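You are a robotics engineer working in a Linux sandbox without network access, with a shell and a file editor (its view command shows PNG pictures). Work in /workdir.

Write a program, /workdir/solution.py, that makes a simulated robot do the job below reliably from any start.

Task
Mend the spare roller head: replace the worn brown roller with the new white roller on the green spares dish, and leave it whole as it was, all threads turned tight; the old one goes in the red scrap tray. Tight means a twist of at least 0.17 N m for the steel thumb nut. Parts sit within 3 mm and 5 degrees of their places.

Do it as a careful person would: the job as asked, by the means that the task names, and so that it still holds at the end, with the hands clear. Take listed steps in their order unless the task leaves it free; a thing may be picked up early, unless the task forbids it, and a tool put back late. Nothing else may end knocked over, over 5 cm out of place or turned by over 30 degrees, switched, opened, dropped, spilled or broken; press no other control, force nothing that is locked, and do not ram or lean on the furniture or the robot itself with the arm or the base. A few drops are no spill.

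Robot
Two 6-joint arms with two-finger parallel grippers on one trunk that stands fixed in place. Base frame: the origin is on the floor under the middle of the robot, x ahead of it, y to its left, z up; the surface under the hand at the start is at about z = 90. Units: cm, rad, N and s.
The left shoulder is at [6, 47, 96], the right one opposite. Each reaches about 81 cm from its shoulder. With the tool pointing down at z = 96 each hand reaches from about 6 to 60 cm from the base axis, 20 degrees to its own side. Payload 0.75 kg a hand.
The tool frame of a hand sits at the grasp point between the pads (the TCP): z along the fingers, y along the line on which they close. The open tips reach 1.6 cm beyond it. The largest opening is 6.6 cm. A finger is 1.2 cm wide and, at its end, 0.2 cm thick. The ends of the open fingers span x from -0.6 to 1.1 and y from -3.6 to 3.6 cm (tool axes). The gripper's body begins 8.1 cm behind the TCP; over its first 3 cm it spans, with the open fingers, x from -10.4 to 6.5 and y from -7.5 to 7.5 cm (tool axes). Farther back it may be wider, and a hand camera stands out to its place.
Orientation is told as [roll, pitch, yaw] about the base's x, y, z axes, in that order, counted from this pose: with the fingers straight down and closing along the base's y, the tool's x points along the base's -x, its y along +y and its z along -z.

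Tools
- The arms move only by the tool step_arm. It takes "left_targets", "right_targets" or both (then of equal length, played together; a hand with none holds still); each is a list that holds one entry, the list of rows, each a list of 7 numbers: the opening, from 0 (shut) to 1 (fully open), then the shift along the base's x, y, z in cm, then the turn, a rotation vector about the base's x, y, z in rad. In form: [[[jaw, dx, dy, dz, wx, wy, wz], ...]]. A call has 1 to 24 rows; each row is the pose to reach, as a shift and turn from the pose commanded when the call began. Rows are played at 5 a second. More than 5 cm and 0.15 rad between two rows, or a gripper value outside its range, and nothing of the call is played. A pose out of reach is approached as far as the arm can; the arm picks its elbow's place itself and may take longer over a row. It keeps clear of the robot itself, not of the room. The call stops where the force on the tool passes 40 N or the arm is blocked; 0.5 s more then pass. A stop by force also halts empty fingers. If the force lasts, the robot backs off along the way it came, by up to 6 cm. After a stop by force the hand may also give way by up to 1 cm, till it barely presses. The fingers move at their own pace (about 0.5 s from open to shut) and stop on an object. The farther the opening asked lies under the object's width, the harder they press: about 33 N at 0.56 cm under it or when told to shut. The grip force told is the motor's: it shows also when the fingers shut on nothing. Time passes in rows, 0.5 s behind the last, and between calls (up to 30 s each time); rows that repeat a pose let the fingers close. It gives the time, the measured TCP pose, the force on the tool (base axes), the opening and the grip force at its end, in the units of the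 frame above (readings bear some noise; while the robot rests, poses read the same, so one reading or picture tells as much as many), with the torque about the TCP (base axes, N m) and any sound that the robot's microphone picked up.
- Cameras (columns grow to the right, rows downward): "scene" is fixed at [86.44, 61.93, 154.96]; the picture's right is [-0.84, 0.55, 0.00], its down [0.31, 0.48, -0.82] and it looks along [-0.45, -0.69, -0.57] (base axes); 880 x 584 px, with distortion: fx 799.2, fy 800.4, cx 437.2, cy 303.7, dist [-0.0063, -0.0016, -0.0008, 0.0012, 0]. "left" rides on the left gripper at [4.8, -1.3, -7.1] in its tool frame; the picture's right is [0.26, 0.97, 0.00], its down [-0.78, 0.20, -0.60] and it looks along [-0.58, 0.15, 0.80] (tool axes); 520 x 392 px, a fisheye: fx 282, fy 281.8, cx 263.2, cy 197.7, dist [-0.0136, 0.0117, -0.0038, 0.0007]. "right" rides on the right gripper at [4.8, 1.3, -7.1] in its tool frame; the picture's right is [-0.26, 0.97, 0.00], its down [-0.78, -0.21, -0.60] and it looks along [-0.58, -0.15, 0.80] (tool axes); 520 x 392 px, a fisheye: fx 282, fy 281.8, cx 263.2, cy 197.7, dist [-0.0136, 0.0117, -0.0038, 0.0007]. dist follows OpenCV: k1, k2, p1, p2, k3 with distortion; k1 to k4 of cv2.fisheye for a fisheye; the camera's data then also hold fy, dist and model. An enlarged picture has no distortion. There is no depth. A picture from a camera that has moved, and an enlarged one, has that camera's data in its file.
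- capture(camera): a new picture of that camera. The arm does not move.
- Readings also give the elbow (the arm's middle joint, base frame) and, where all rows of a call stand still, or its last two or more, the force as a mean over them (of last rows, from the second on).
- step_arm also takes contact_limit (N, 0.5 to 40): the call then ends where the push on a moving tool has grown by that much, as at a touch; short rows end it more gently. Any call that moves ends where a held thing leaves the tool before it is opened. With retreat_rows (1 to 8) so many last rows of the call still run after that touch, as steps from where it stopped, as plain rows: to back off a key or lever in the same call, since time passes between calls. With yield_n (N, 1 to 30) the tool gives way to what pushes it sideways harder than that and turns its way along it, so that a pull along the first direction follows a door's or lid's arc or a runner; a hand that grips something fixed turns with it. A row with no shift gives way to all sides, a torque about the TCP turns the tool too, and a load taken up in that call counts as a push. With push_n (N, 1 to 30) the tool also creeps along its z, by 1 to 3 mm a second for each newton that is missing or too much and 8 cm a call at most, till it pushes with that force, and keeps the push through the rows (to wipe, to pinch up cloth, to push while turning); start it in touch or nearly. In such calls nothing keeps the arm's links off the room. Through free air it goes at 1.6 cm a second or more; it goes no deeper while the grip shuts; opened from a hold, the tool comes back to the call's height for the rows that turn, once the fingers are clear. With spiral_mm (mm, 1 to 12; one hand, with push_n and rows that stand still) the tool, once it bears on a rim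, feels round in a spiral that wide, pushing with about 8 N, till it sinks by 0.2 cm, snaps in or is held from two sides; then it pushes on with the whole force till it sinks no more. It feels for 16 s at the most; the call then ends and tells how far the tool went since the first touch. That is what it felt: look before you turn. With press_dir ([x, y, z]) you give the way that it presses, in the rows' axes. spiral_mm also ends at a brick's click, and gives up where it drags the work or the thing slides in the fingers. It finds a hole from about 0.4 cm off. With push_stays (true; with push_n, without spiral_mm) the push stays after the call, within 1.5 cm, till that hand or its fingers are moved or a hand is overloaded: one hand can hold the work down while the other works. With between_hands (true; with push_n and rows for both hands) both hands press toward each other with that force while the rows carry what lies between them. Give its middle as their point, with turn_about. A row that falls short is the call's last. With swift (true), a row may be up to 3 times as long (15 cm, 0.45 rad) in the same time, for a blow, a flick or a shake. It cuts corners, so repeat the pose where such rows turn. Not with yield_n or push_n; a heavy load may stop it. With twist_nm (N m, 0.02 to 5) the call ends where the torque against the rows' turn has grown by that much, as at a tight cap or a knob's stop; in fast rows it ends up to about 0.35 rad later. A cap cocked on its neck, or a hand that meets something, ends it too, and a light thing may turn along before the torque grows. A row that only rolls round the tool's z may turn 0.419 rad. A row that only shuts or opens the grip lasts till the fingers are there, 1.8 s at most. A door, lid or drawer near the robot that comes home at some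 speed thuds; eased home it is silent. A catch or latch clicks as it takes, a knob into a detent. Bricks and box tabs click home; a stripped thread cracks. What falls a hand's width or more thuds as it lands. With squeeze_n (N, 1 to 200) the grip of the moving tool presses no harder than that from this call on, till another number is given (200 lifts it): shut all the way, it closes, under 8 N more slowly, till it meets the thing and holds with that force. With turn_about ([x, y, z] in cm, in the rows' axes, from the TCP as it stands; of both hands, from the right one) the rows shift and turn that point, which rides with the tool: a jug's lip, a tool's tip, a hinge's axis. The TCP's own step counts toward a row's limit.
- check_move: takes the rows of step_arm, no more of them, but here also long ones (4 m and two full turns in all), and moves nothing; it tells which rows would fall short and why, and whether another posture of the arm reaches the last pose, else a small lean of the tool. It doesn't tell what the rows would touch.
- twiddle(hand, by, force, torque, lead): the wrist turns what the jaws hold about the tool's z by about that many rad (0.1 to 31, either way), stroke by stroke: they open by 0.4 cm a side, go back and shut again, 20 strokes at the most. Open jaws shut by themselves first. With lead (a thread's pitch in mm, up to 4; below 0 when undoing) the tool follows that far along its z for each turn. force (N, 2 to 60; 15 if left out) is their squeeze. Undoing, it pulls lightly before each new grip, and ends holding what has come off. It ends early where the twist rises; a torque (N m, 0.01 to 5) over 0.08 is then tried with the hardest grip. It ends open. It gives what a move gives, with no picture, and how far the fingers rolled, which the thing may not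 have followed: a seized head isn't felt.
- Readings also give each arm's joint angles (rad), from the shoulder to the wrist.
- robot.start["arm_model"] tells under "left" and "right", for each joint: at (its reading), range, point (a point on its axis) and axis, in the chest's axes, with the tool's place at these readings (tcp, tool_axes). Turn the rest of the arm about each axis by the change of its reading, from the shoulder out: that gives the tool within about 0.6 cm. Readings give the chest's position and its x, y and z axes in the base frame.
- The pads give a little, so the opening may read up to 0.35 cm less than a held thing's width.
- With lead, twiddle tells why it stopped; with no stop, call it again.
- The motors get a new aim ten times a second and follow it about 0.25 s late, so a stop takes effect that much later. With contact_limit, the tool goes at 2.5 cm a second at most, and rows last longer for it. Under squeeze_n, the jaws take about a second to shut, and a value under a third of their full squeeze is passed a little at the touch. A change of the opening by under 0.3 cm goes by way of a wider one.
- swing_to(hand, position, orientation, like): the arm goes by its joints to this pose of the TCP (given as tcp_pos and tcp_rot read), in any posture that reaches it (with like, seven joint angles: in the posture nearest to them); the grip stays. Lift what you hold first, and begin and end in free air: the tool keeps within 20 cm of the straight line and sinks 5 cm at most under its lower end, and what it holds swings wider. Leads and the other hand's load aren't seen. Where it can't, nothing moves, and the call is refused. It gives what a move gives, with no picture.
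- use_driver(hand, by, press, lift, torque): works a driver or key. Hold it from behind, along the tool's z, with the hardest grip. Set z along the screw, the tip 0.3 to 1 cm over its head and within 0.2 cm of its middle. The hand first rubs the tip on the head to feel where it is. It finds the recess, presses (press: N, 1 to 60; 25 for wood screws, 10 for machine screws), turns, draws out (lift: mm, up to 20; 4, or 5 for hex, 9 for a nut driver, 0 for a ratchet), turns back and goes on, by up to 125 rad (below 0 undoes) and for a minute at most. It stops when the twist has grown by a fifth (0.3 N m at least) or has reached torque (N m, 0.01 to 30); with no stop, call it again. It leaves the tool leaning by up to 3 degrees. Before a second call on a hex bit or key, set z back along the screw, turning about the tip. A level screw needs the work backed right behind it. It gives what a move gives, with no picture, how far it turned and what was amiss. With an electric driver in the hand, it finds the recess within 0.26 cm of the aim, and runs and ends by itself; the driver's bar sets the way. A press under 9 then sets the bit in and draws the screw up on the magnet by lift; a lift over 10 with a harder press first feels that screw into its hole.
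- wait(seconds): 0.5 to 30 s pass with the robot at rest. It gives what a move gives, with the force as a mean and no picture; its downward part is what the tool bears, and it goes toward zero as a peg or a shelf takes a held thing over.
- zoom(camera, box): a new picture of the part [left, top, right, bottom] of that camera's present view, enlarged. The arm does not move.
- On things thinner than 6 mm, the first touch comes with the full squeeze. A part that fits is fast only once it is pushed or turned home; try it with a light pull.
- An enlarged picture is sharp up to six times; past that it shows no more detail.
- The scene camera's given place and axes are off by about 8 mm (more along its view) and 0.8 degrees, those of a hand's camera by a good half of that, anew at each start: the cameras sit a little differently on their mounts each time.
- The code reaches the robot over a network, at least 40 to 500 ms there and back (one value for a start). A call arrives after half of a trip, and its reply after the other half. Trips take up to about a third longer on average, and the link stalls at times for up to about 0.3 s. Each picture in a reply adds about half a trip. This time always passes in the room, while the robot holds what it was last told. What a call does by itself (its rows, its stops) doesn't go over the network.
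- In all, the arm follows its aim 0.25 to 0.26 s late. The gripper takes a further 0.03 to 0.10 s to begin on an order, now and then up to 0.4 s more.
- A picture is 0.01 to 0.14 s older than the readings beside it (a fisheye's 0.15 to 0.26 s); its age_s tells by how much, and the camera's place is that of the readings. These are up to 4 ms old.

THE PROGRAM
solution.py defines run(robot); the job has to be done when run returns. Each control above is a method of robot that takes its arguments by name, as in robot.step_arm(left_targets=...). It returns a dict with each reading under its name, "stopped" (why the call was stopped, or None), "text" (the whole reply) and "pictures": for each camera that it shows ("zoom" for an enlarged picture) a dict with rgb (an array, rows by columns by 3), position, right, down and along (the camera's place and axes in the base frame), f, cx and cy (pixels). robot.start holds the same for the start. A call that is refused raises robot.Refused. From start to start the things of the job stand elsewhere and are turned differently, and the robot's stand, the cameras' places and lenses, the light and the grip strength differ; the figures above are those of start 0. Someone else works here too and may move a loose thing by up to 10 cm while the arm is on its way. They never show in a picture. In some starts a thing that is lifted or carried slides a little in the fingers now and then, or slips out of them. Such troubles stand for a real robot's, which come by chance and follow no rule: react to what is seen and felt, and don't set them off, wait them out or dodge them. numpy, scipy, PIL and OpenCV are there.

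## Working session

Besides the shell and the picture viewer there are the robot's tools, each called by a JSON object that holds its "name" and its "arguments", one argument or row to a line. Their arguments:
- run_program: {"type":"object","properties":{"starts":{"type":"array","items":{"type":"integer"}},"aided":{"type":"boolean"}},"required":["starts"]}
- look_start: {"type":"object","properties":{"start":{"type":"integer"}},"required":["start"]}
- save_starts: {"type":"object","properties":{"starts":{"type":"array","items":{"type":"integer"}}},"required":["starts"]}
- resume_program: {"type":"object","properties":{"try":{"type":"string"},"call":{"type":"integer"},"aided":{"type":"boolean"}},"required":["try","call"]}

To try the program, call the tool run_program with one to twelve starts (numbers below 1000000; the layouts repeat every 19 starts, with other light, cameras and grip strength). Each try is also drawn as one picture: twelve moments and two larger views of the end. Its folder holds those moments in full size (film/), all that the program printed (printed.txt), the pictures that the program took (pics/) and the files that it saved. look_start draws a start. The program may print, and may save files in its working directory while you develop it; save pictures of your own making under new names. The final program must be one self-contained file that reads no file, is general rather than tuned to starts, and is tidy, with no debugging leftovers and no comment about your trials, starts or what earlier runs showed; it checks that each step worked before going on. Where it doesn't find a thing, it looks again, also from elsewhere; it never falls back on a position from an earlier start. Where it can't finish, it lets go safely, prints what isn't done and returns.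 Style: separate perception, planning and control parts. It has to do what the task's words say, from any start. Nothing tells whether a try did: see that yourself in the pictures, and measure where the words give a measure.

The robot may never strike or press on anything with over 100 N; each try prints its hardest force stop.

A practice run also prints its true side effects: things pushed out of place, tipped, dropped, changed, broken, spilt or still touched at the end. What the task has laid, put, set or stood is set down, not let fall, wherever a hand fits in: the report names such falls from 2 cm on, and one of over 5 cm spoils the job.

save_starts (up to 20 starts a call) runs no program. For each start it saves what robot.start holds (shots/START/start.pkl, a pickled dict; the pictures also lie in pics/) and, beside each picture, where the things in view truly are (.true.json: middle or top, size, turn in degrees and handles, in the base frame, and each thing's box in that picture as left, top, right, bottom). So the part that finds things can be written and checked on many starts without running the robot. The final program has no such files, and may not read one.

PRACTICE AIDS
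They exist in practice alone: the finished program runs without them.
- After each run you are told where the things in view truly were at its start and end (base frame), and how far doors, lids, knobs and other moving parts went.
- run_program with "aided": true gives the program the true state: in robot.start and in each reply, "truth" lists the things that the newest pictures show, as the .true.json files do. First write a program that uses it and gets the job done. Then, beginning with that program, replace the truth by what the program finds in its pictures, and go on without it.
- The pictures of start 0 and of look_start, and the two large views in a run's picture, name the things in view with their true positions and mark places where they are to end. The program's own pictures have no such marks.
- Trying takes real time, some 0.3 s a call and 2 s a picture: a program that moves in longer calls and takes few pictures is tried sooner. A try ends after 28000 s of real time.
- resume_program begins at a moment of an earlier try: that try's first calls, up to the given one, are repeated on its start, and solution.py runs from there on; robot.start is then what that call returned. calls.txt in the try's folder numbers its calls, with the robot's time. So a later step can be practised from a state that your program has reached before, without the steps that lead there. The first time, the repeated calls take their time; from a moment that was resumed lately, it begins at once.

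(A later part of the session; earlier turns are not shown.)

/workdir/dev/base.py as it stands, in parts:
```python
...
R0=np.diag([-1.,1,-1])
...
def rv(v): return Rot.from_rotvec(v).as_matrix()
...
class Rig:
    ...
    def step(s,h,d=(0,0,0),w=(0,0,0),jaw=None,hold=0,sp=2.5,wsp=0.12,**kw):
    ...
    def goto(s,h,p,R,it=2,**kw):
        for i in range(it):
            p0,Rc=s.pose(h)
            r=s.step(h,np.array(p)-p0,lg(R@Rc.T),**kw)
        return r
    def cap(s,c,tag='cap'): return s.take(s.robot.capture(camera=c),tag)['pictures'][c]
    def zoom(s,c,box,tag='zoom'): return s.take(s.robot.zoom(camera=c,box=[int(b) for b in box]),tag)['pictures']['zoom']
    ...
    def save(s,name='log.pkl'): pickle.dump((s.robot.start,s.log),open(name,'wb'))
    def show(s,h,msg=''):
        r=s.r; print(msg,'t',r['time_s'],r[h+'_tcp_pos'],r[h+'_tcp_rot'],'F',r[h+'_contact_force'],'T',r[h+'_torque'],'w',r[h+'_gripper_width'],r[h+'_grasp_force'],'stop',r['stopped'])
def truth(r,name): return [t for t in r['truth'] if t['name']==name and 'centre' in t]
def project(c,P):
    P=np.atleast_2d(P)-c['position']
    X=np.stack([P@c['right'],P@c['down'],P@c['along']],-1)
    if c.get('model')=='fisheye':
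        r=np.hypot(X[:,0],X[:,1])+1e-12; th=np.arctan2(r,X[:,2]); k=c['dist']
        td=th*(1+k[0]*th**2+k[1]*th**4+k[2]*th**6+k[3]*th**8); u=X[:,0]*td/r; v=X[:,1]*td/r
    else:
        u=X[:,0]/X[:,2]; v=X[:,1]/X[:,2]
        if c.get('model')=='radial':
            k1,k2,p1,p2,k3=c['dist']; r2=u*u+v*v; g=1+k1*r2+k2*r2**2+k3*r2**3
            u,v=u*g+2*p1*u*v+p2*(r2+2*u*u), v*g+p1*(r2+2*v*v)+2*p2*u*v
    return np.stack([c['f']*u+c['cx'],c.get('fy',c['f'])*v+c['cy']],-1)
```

View /workdir/v/a.png

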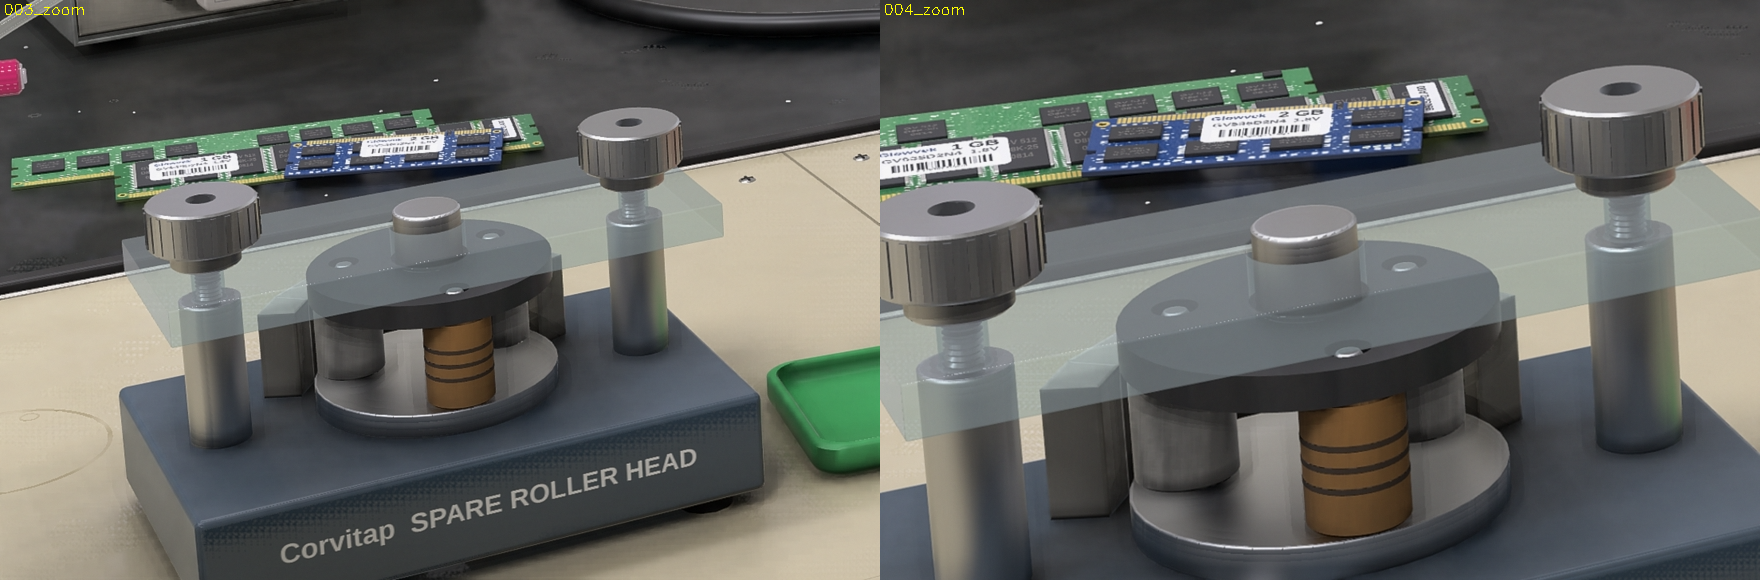

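View /workdir/v/c.png

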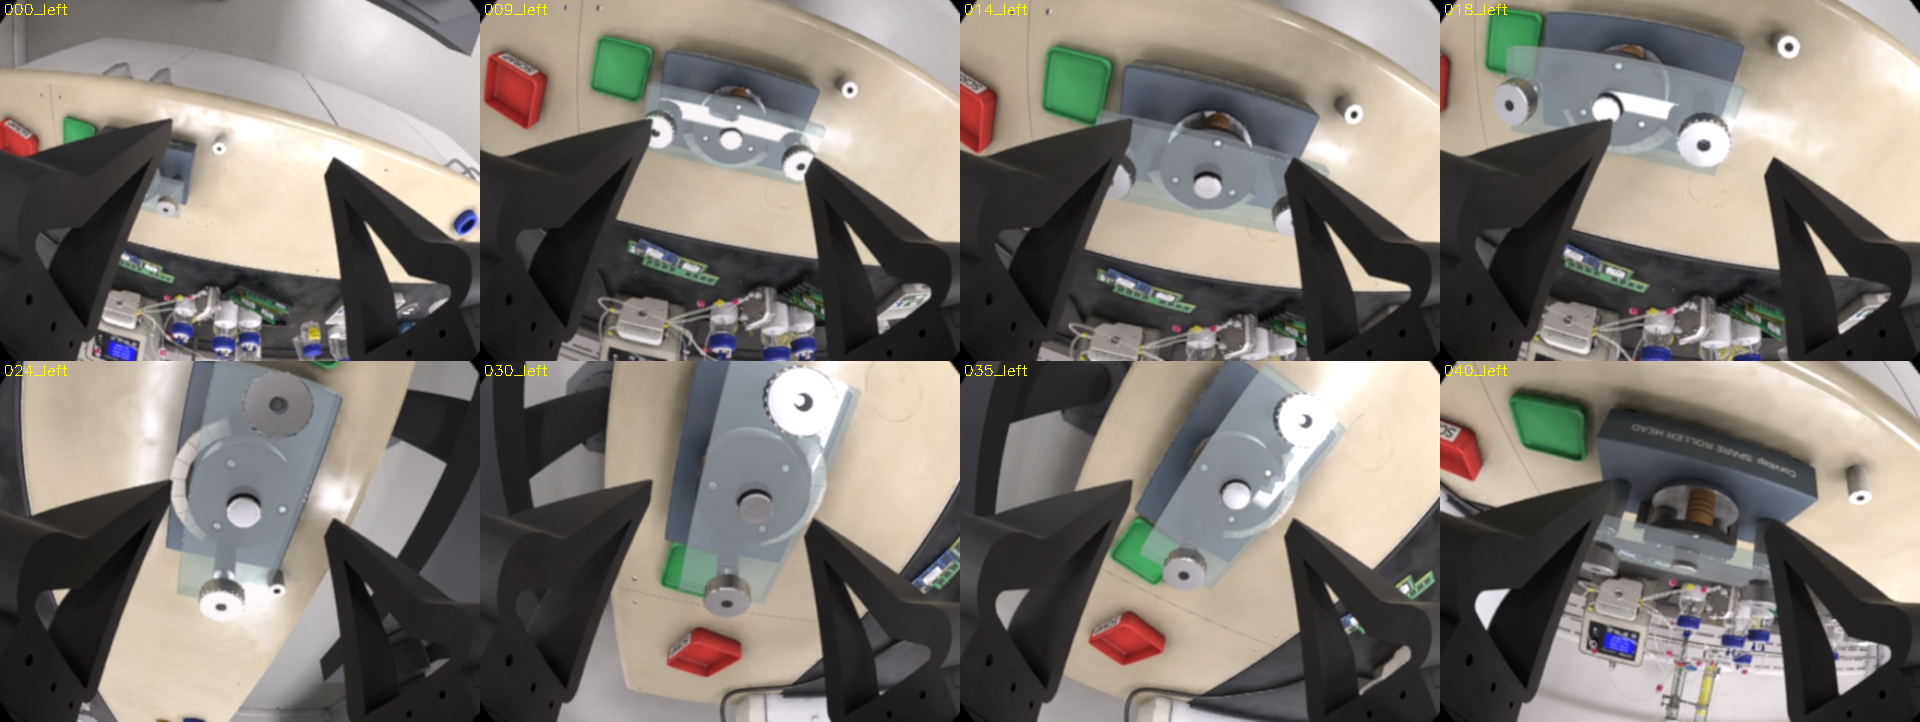

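View /workdir/v/b.png

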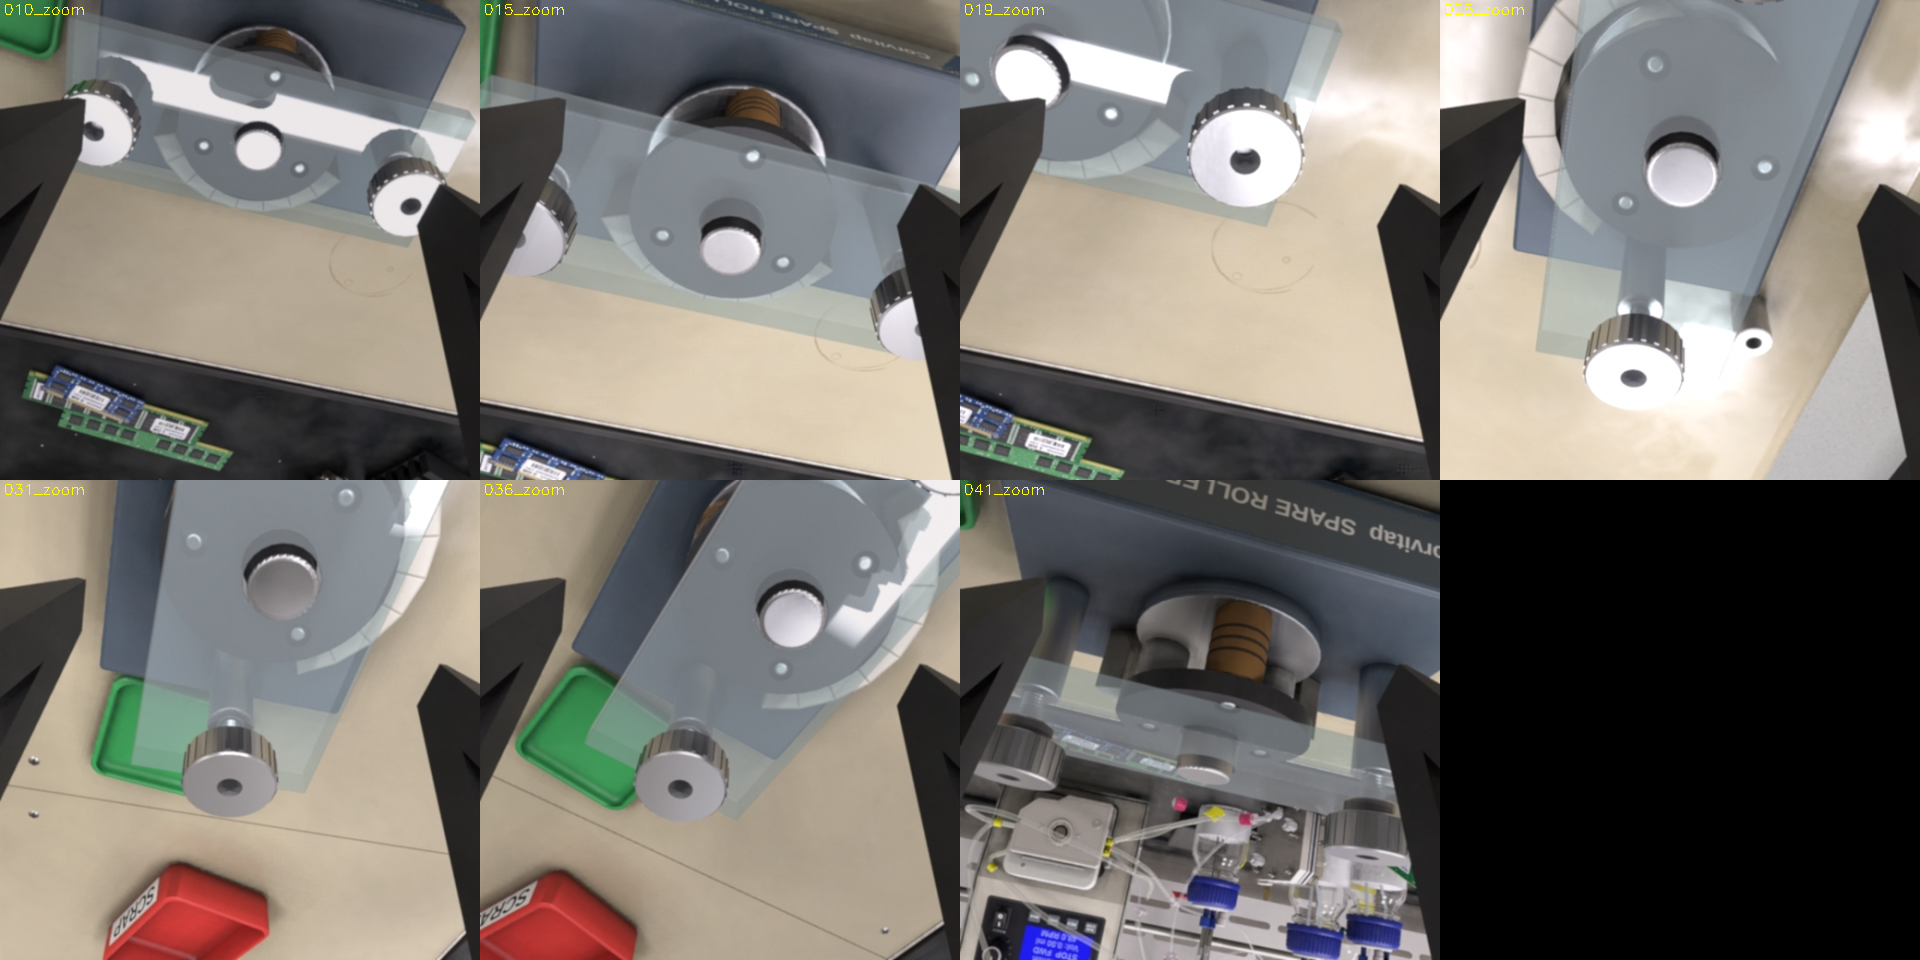

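```bash
cd /workdir; cat > dev/m10_geometry.py <<'E'
import cv2
import numpy as np
from scipy.optimize import least_squares
from scipy.spatial import ConvexHull
from scipy.spatial.transform import Rotation

# ======================================================================================
# Geometry. Lengths are in cm, angles in rad; a pose is a 4 x 4 matrix.
# ======================================================================================

UP = np.array([0.0, 0.0, 1.0])
TOOL_DOWN = np.diag([-1.0, 1.0, -1.0])


def turn(vector):
    return Rotation.from_rotvec(vector).as_matrix()


def turn_vector(matrix):
    return Rotation.from_matrix(matrix).as_rotvec()


def pose(position=(0, 0, 0), rotation=None):
    result = np.eye(4)
    result[:3, 3] = position
    if rotation is not None:
        result[:3, :3] = rotation
    return result


def upright(x, y, z, yaw=0.0):
    return pose((x, y, z), turn(UP * yaw))


def inverse(p):
    return pose(-p[:3, :3].T @ p[:3, 3], p[:3, :3].T)


def apply(p, points):
    return np.asarray(points, float) @ p[:3, :3].T + p[:3, 3]


def nudge(vector):
    """The pose for a shift and a rotation vector, given as six numbers."""
    return pose(vector[:3], turn(vector[3:]))


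def as_vector(p):
    return np.r_[p[:3, 3], turn_vector(p[:3, :3])]


def unit(v):
    return v / np.maximum(np.linalg.norm(v, axis=-1, keepdims=True), 1e-12)


def wrap(angle, period=2 * np.pi):
    return (angle + period / 2) % period - period / 2


def yaw_of(p):
    return np.arctan2(p[1, 0], p[0, 0])


def tilt_of(p):
    return np.arccos(np.clip(p[2, 2], -1, 1))


# ======================================================================================
# Shapes: solids that yield their edges and tell which sight lines they block
# ======================================================================================


def line_samples(a, b, spacing):
    a, b = np.asarray(a, float), np.asarray(b, float)
    count = max(2, int(np.linalg.norm(b - a) / spacing))
    share = (np.arange(count)[:, None] + 0.5) / count
    return a + share * (b - a), np.tile(unit(b - a), (count, 1))


def circle_samples(centre, radius, spacing):
    count = max(12, int(2 * np.pi * radius / spacing))
    angle = np.arange(count) * 2 * np.pi / count
    cos, sin, zero = np.cos(angle), np.sin(angle), np.zeros(count)
    return np.c_[cos, sin, zero] * radius + centre, np.c_[-sin, cos, zero]


class Cylinder:
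    """An upright cylinder; `edges` names those that show: top, foot, sides."""

    def __init__(self, x, y, radius, foot, top, edges="top foot sides", opaque=True):
        self.centre, self.radius, self.foot, self.top = np.array([x, y], float), radius, foot, top
        self.edges, self.opaque = edges, opaque

    def samples(self, eye, spacing):
        found = [circle_samples((*self.centre, z), self.radius, spacing)
                 for name, z in (("top", self.top), ("foot", self.foot)) if name in self.edges]
        to_eye = eye[:2] - self.centre
        distance = np.linalg.norm(to_eye)
        if "sides" in self.edges and distance > 1.3 * self.radius:
            for sign in (-1, 1):
                angle = np.arctan2(to_eye[1], to_eye[0]) + sign * np.arccos(self.radius / distance)
                rim = self.centre + self.radius * np.array([np.cos(angle), np.sin(angle)])
                found.append(line_samples((*rim, self.foot), (*rim, self.top), spacing))
        return found

    def blocks(self, points, eye, margin):
        ray = eye - points
        start = points[:, :2] - self.centre
        a = (ray[:, :2] ** 2).sum(1) + 1e-12
        b = (start * ray[:, :2]).sum(1)
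        root = b * b - a * ((start ** 2).sum(1) - max(self.radius + margin, 0) ** 2)
        half = np.sqrt(np.maximum(root, 0))
        rise = np.where(np.abs(ray[:, 2]) < 1e-9, 1e-9, ray[:, 2])
        low, high = (self.foot - margin - points[:, 2]) / rise, (self.top + margin - points[:, 2]) / rise
        enter = np.maximum(np.maximum((-b - half) / a, np.minimum(low, high)), 0)
        leave = np.minimum(np.minimum((-b + half) / a, np.maximum(low, high)), 1)
        return (root > 0) & (enter < leave)


class Hull:
    """The convex hull of some corners; `lines` are the edges that show."""

    def __init__(self, corners, lines=(), opaque=True):
        self.planes = np.unique(ConvexHull(corners).equations.round(9), axis=0)
        self.lines, self.opaque = lines, opaque

    def samples(self, eye, spacing):
        return [line_samples(a, b, spacing) for a, b in self.lines]

    def blocks(self, points, eye, margin):
        outside = points @ self.planes[:, :3].T + self.planes[:, 3] - margin
        rate = (eye - points) @ self.planes[:, :3].T
        rate = np.where(np.abs(rate) < 1e-9, 1e-9, rate)
        crossing = -outside / rate
        enter = np.where(rate < 0, crossing, 0).max(1).clip(min=0)
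        leave = np.where(rate > 0, crossing, 1).min(1).clip(max=1)
        return enter < leave


def prism(outline, foot, top, edges="top foot sides", opaque=True):
    low, high = [(*p, foot) for p in outline], [(*p, top) for p in outline]
    lines = []
    for name, ring in (("top", high), ("foot", low)):
        if name in edges:
            lines += zip(ring, ring[1:] + ring[:1])
    if "sides" in edges:
        lines += zip(low, high)
    return Hull(low + high, lines, opaque)


def slab(half_x, half_y, foot, top, **options):
    outline = [(half_x, half_y), (-half_x, half_y), (-half_x, -half_y), (half_x, -half_y)]
    return prism(outline, foot, top, **options)


def ring(x, y, radius, z):
    return Cylinder(x, y, radius, z, z, "top", opaque=False)


def hidden(points, eye, solids, margin):
    blocked = np.zeros(len(points), bool)
    for solid in solids:
        if solid.opaque:
            blocked |= solid.blocks(points, eye, margin)
    return blocked


def visible_edges(solids, place, others, spacing):
    """Points and tangents, in the body's frame, of the edges that a camera at the origin sees.

    `others` lists (solids, pose in the camera's frame, margin) of what may stand in front.
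    """
    eye = inverse(place)[:3, 3]
    found = [(p, t, np.full(len(p), 100 * i + j)) for i, solid in enumerate(solids)
             for j, (p, t) in enumerate(solid.samples(eye, spacing))]
    points, tangents, groups = (np.concatenate(column) for column in zip(*found))
    keep = ~hidden(points, eye, solids, -0.03)
    for other, other_place, margin in others:
        back = inverse(other_place)
        keep &= ~hidden(apply(back @ place, points), back[:3, 3], other, margin)
    return points[keep], tangents[keep], groups[keep]
E
cat > dev/m30_fit.py <<'E'


# ======================================================================================
# Perception: pictures, and fitting a shape's edges to them
# ======================================================================================


class Picture:
    """One picture with its lens; `place` is the camera's pose as the robot reads it."""

    def __init__(self, data):
        self.rgb = np.ascontiguousarray(data["rgb"])
        self.height, self.width = self.rgb.shape[:2]
        self.focal = np.array([data["f"], data.get("fy", data["f"])], float)
        self.centre = np.array([data["cx"], data["cy"]], float) - 0.5
        self.model, self.dist = data.get("model"), data.get("dist")
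        axes = Rotation.from_matrix(np.c_[data["right"], data["down"], data["along"]]).as_matrix()
        self.place = pose(data["position"], axes)
        self.tones = cv2.GaussianBlur(np.sqrt(self.rgb.astype(np.float32) + 8), (0, 0), 0.7)

    def project(self, points):
        """Pixels of points that are given in the camera's frame."""
        xy, depth = points[..., :2], points[..., 2:]
        if self.model == "fisheye":
            radius = np.linalg.norm(xy, axis=-1, keepdims=True) + 1e-12
            angle = np.arctan2(radius, depth)
            flat = xy / radius * angle * np.polyval([*self.dist[::-1], 1], np.minimum(angle, 1.4) ** 2)
        else:
            flat = xy / np.maximum(depth, 1e-3)
            if self.model == "radial":
                k1, k2, p1, p2, k3 = self.dist
                u, v = flat[..., 0].clip(-2, 2), flat[..., 1].clip(-2, 2)
                r2 = u * u + v * v
                gain = 1 + r2 * (k1 + r2 * (k2 + r2 * k3))
                flat = np.stack([u * gain + 2 * p1 * u * v + p2 * (r2 + 2 * u * u),
                                 v * gain + p1 * (r2 + 2 * v * v) + 2 * p2 * u * v], -1)
        return flat * self.focal + self.centre

    def rays(self, pixels):
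        """Unit sight lines, in the camera's frame, through pixels."""
        flat = (np.asarray(pixels, float) - self.centre) / self.focal
        if self.model != "fisheye":
            return unit(np.concatenate([flat, np.ones_like(flat[..., :1])], -1))
        bent = np.linalg.norm(flat, axis=-1, keepdims=True)
        angle = bent
        for _ in range(4):
            angle = bent / np.polyval([*self.dist[::-1], 1], angle ** 2)
        return np.concatenate([unit(flat) * np.sin(angle), np.cos(angle)], -1)

    def contains(self, pixels, border=3):
        inside = (pixels >= border).all(-1) & (pixels < np.array([self.width, self.height]) - border).all(-1)
        if self.model == "fisheye":
            inside &= np.linalg.norm((pixels - self.centre) / self.focal, axis=-1) < 1.0
        return inside

    def sample(self, image, pixels):
        grid = pixels.astype(np.float32)
        return cv2.remap(image, grid[..., 0], grid[..., 1], cv2.INTER_LINEAR, borderMode=cv2.BORDER_REPLICATE)

    def edge_lines(self, place, points, tangents):
        """Pixels and unit normals of a body's edge points."""
        pixels = self.project(apply(place, points))
        along = unit(self.project(apply(place, points + 0.01 * tangents)) - pixels)
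        return pixels, along[:, ::-1] * (1, -1)

    def edge_profiles(self, pixels, normals, reach):
        """How much of an edge lies at each step along each normal, from 0 to 1, and exactly where."""
        steps = np.arange(-reach - 2, reach + 3)
        line = pixels[:, None] + steps[None, :, None] * normals[:, None]
        along = normals[:, None, ::-1] * (1, -1)
        strips = [self.sample(self.tones, line + k * along) for k in (-1.5, 0, 1.5)]
        mean = sum(strips) / 3
        across = np.linalg.norm(mean[:, 2:] - mean[:, :-2], axis=-1) / 2
        lengthwise = np.linalg.norm(strips[2] - strips[0], axis=-1)[:, 1:-1] / 3
        before, here, after = across[:, :-2], across[:, 1:-1], across[:, 2:]
        clean = np.maximum(here - 1.5 * lengthwise[:, 1:-1], 0)
        strength = clean ** 2 / (clean ** 2 + 0.2 ** 2) * ((here >= before) & (here > after))
        shift = (before - after) / np.minimum(2 * (before - 2 * here + after), -1e-6)
        return strength, steps[2:-2] + shift.clip(-0.5, 0.5)


class Fit:
    """A body's pose in the camera's frame; `support` is the share of its edges that was found."""

    def __init__(self, place, support, count, covariance):
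        self.place, self.support, self.count, self.covariance = place, support, count, covariance


def fit_edges(pictures, solids, place, prior, spread, others=(), reach=0.02, spacing=0.2):
    """Refine a body's pose in the camera's frame from pictures that share that frame.

    `spread` is how far the pose may lie from `prior`, as six standard deviations in the body's
    frame or as a covariance; `reach` is the angle of view within which edges are first sought.
    """
    spread = np.asarray(spread, float)
    stiffness = np.diag(spread ** -2) if spread.ndim == 1 else np.linalg.inv(spread)
    finest = 0.8 / max(picture.focal[0] for picture in pictures)
    widths = list(np.geomspace(max(reach / 2, finest), finest, 5)) + [finest]
    for width in widths:
        points, tangents, groups = visible_edges(solids, place, others, spacing)
        targets = []
        for picture in pictures:
            pixels, normals = picture.edge_lines(place, points, tangents)
            seen = picture.contains(pixels)
            if seen.any():
                sigma = max(width * picture.focal[0], 0.8)
                profile = picture.edge_profiles(pixels[seen], normals[seen], int(2.5 * sigma + 2))
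                share = 1 / np.sqrt(np.bincount(groups[seen])[groups[seen]])
                targets.append((picture, points[seen], pixels[seen], normals[seen], sigma, share, *profile))
        support = count = 0
        for _ in range(3):
            matrix, gradient = stiffness.copy(), -stiffness @ as_vector(inverse(prior) @ place)
            support = count = 0
            for picture, seen, pixels, normals, sigma, share, strength, offsets in targets:
                now = picture.project(apply(place, seen))
                moved = [picture.project(apply(place @ nudge(1e-4 * axis), seen)) for axis in np.eye(6)]
                slope = np.stack([((m - now) * normals).sum(1) * 1e4 for m in moved], 1)
                misses = offsets - ((now - pixels) * normals).sum(1)[:, None]
                belief = strength * np.exp(-0.5 * (misses / sigma) ** 2)
                total = belief.sum(1)
                miss = (belief * misses).sum(1) / (total + 1e-9)
                weight = total / (total + 0.15) * share / sigma ** 2
                matrix += slope.T @ (slope * weight[:, None])
                gradient += slope.T @ (weight * miss)
                support += (strength * np.exp(-0.5 * (misses / (1.5 * sigma)) ** 2)).max(1).sum()
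                count += len(seen)
            place = place @ nudge(np.linalg.solve(matrix, gradient))
    return Fit(place, support / max(count, 1), count, np.linalg.inv(matrix))


def edge_maps(picture, blur):
    """For each of eight directions, how near every pixel is to an edge with that normal."""
    dx, dy = (cv2.Sobel(picture.tones, cv2.CV_32F, *order) / 8 for order in ((1, 0), (0, 1)))
    xx, xy, yy = (cv2.blur((a * b).sum(-1), (3, 3)) for a, b in ((dx, dx), (dx, dy), (dy, dy)))
    maps = []
    for angle in np.arange(8) * np.pi / 8:
        c, s = np.cos(angle), np.sin(angle)
        across, lengthwise = c * c * xx + 2 * c * s * xy + s * s * yy, s * s * xx - 2 * c * s * xy + c * c * yy
        clean = np.maximum(across - 4 * lengthwise, 0).astype(np.float32)
        maps.append(cv2.GaussianBlur(clean / (clean + 0.25 ** 2), (0, 0), blur))
    return maps


def search_edges(picture, solids, guesses, span, others=(), keep=6, spacing=0.35):
    """Slide each guessed pose over the picture, up to `span` pixels; return the likeliest poses."""
    maps = [np.pad(m, span) for m in edge_maps(picture, 1.5)]
    size = 2 * span + 1
    found = []
    for place in guesses:
        points, tangents, _ = visible_edges(solids, place, others, spacing)
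        pixels, normals = picture.edge_lines(place, points, tangents)
        seen = picture.contains(pixels)
        if seen.sum() < 8:
            continue
        bins = np.round(np.arctan2(normals[seen, 1], normals[seen, 0]) * 8 / np.pi).astype(int) % 8
        score = np.zeros((size, size), np.float32)
        for (u, v), k in zip(np.round(pixels[seen]).astype(int), bins):
            score += maps[k][v:v + size, u:u + size]
        middle = pixels[seen].mean(0)
        for _ in range(2):
            row, column = np.unravel_index(score.argmax(), score.shape)
            old, new = picture.rays([middle, middle + (column - span, row - span)])
            axis = np.cross(old, new)
            swing = turn(unit(axis) * np.arcsin(np.linalg.norm(axis)))
            found.append((score[row, column] / seen.sum(), pose(rotation=swing) @ place))
            cv2.circle(score, (int(column), int(row)), 6, 0, -1)
    return [place for _, place in sorted(found, key=lambda item: -item[0])[:keep]]
E
cat > dev/dbg.py <<'E'
import json,glob,pickle,sys,os
for f in sorted(glob.glob('/workdir/dev/m[0-9]*.py')): exec(compile(open(f).read(),f,'exec'))
def loadpic(path):
    d=json.load(open(path[:-4]+'.json')); d['rgb']=cv2.imread(path)[:,:,::-1]; return Picture(d)
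def overlay(pic,items,scale=2,spacing=0.08):
    im=cv2.resize(pic.rgb[:,:,::-1],None,fx=scale,fy=scale,interpolation=cv2.INTER_CUBIC).copy()
    cols=[(0,0,255),(0,255,0),(255,0,255),(255,128,0),(0,255,255)]
    for k,(solids,place,others) in enumerate(items):
        p,t,g=visible_edges(solids,place,others,spacing)
        px=pic.project(apply(place,p)); px=px[pic.contains(px,0)]
        q=np.round((px+.5)*scale-.5).astype(int)
        q=q[(q[:,0]<im.shape[1])&(q[:,1]<im.shape[0])]
        im[q[:,1],q[:,0]]=cols[k%5]
        if scale>=2:
            q=q[(q[:,0]<im.shape[1]-1)&(q[:,1]<im.shape[0]-1)]
            im[q[:,1]+1,q[:,0]]=cols[k%5]; im[q[:,1],q[:,0]+1]=cols[k%5]; im[q[:,1]+1,q[:,0]+1]=cols[k%5]
    return im
def grid(ims,n,w=None):
    if w: ims=[cv2.resize(i,(w,int(i.shape[0]*w/i.shape[1])),interpolation=cv2.INTER_AREA) for i in ims]
    W=max(i.shape[1] for i in ims); ims=list(ims)
    while len(ims)%n: ims.append(ims[0]*0)
    rows=[]
    for i in range(0,len(ims),n):
        H=max(x.shape[0] for x in ims[i:i+n])
        rows.append(np.hstack([np.pad(x,((0,H-x.shape[0]),(0,W-x.shape[1]),(0,0))) for x in ims[i:i+n]]))
    return np.vstack(rows)
np.set_printoptions(precision=3,suppress=True,linewidth=160)
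E
cat > dev/geo.py <<'E'
from dbg import *
G=dict(bx=4.47,by=6.72,b0=.3,b1=2.8,dr=2.9,d0=3.1,d1=3.6,pr=.7,sr=.3,ri=3.2,ro=4.1,ra=1.2,rz=5.4,p1=6.4,kr=.8,nr=1.22,n0=7.9,cr=.7,hr=.3,pinr=.2,pin1=6.35,phr=.32,platr=2.9,rr=.8,k1=7.8,n1=9.0,nseg=8)
def model(G,cover=True,nuts=True,plate=True,brown=True):
    g=type('g',(),G)
    S=[slab(g.bx,g.by,g.b0,g.b1),Cylinder(0,0,g.dr,g.d0,g.d1)]
    for y in(-5.2,5.2):
        S+=[Cylinder(0,y,g.pr,g.b1,6.5),Cylinder(0,y,g.sr,6.5,8.4,'sides top')]
        if nuts: S+=[Cylinder(0,y,g.nr,g.n0,g.n1),Cylinder(0,y,g.cr,7.4,g.n0,'foot sides'),ring(0,y,g.hr,g.n1)]
    A=np.linspace(-g.ra,g.ra,g.nseg+1)
    for a,b in zip(A,A[1:]):
        S.append(prism([(r*np.cos(t),r*np.sin(t)) for r,t in((g.ri,a),(g.ro,a),(g.ro,b),(g.ri,b))],g.b1,g.rz,'top foot'))
    for k,a in enumerate(np.radians([180,60,-60])):
        x,y=2.1*np.cos(a),2.1*np.sin(a)
        if k or brown: S+=[Cylinder(x,y,g.rr,3.6,5.8)]
        S+=[Cylinder(x,y,g.pinr,3.6,g.pin1,'top sides')]
        if plate: S.append(ring(x,y,g.phr,g.p1))
    if plate: S+=[Cylinder(0,0,g.platr,5.8,g.p1),Cylinder(0,0,g.kr,g.p1,g.k1)]
    if cover: S.append(slab(2.7,6.6,6.5,7.4,opaque=False))
    return S
if __name__=='__main__':
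    S=model(G)
    p=loadpic('/workdir/runs/004_start9/pics/003_zoom.png')
    W=upright(48,15,90); pr=inverse(p.place)@W
    c=search_edges(p,S,[pr],150,keep=2)
    fs=[fit_edges([p],S,x,x,[1,1,1,.02,.02,.02],reach=.003) for x in c]
    f=max(fs,key=lambda f:f.support); print(f.support,as_vector(inverse(pr)@f.place))
    cv2.imwrite('/workdir/v/a.png',overlay(p,[(S,f.place,())],2))
E
cd dev; python3 geo.py
```

```text
0.5407620780338168 [ 0.457  0.135 -0.722  0.001 -0.    -0.001]
```

View /workdir/v/a.png

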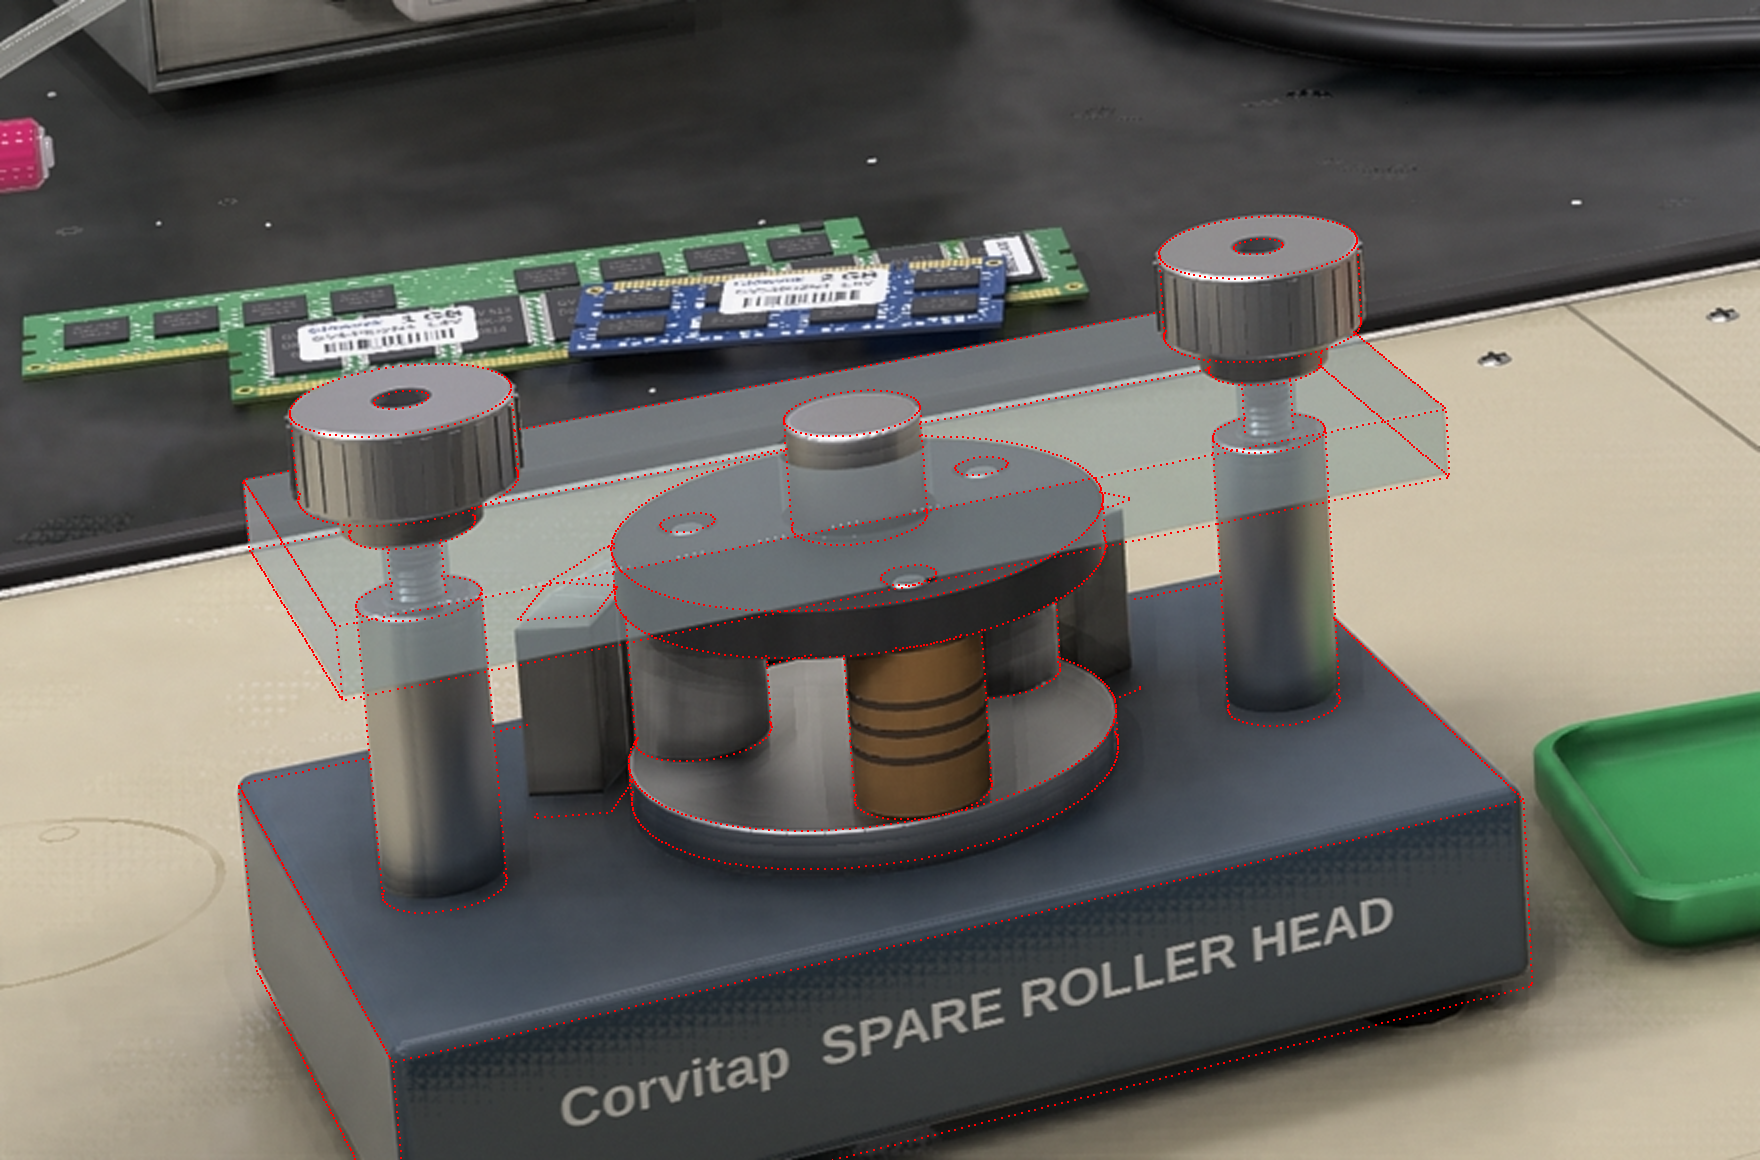

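```bash
cd /workdir; cat > solution.py <<'E'
import sys; sys.path.insert(0,'/workdir/dev')
from base import *
def run(robot):
    g=Rig(robot)
    H=np.array(truth(robot.start,'spare roller head')[0]['centre']); H[2]=90
    g.goto('right',[28,-35,115],R0,it=1)
    g.goto('left',H+[-3,20,7],R0,it=2)
    sc=robot.start['pictures']['scene']
    for jaw in [1,.7,.4,.2,0]:
        g.step('left',jaw=jaw,hold=3); g.show('left','jaw')
        g.cap('left','finger'); g.zoom('left',[133,40,393,300],'finger')
    g.zoom('left',[213,110,313,210],'finger')
    g.step('left',jaw=.5,hold=3)
    for yaw in (0,1.57):
        g.goto('left',H+[-3,14,12],rv([0,0,yaw])@R0,it=1,hold=2)
        u,v=project(sc,g.pose('left')[0]+[0,0,2])[0]; hw=60
        try: g.zoom('scene',[u-hw,v-hw,u+hw,v+hw])
        except Exception as e: print(e)
    g.step('left',jaw=1,hold=1)
    L=[((-6,0,17),0,0),((-6,10,15),0,0),((-10,0,13),0,0),((-6,-6,13),0,0),((-4,0,12),0,0),((-4,0,12),0.5,0),((-2,-2,12),1.0,0),((0,-3,12),1.5,0),((-2,-2,12),1.0,0),((-4,0,12),0.5,0),((-4,0,12),0,0),((-4,0,12),-0.5,0),((-2,2,12),-1.0,0),((0,3,12),-1.5,0),((-2,2,12),-1.0,0),((-4,0,12),-0.5,0),((-4,0,12),0,0),((-4,0,12),0,-0.3),((-4,0,12),0,0),((-6,10,15),0,0),((-6,0,17),0,0)]
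    for off,yaw,pitch in L:
        R=rv([0,0,yaw])@rv([0,pitch,0])@R0
        g.goto('left',H+off,R,hold=2,it=1); g.show('left',str((off,yaw,pitch)))
        g.cap('left','head')
        g.zoom('left',[133,10,393,270],'head')
    # small steps
    for ax in range(3):
        p0=g.pose('left')[0]; out=[]
        for sg in [1]*8+[-1]*14+[1]*6:
            d=np.zeros(3); d[ax]=.1*sg
            g.step('left',d); out.append(np.round(g.pose('left')[0]-p0,2).tolist())
        print(ax,out)
    g.save()
E
```

```text
(no output)
```

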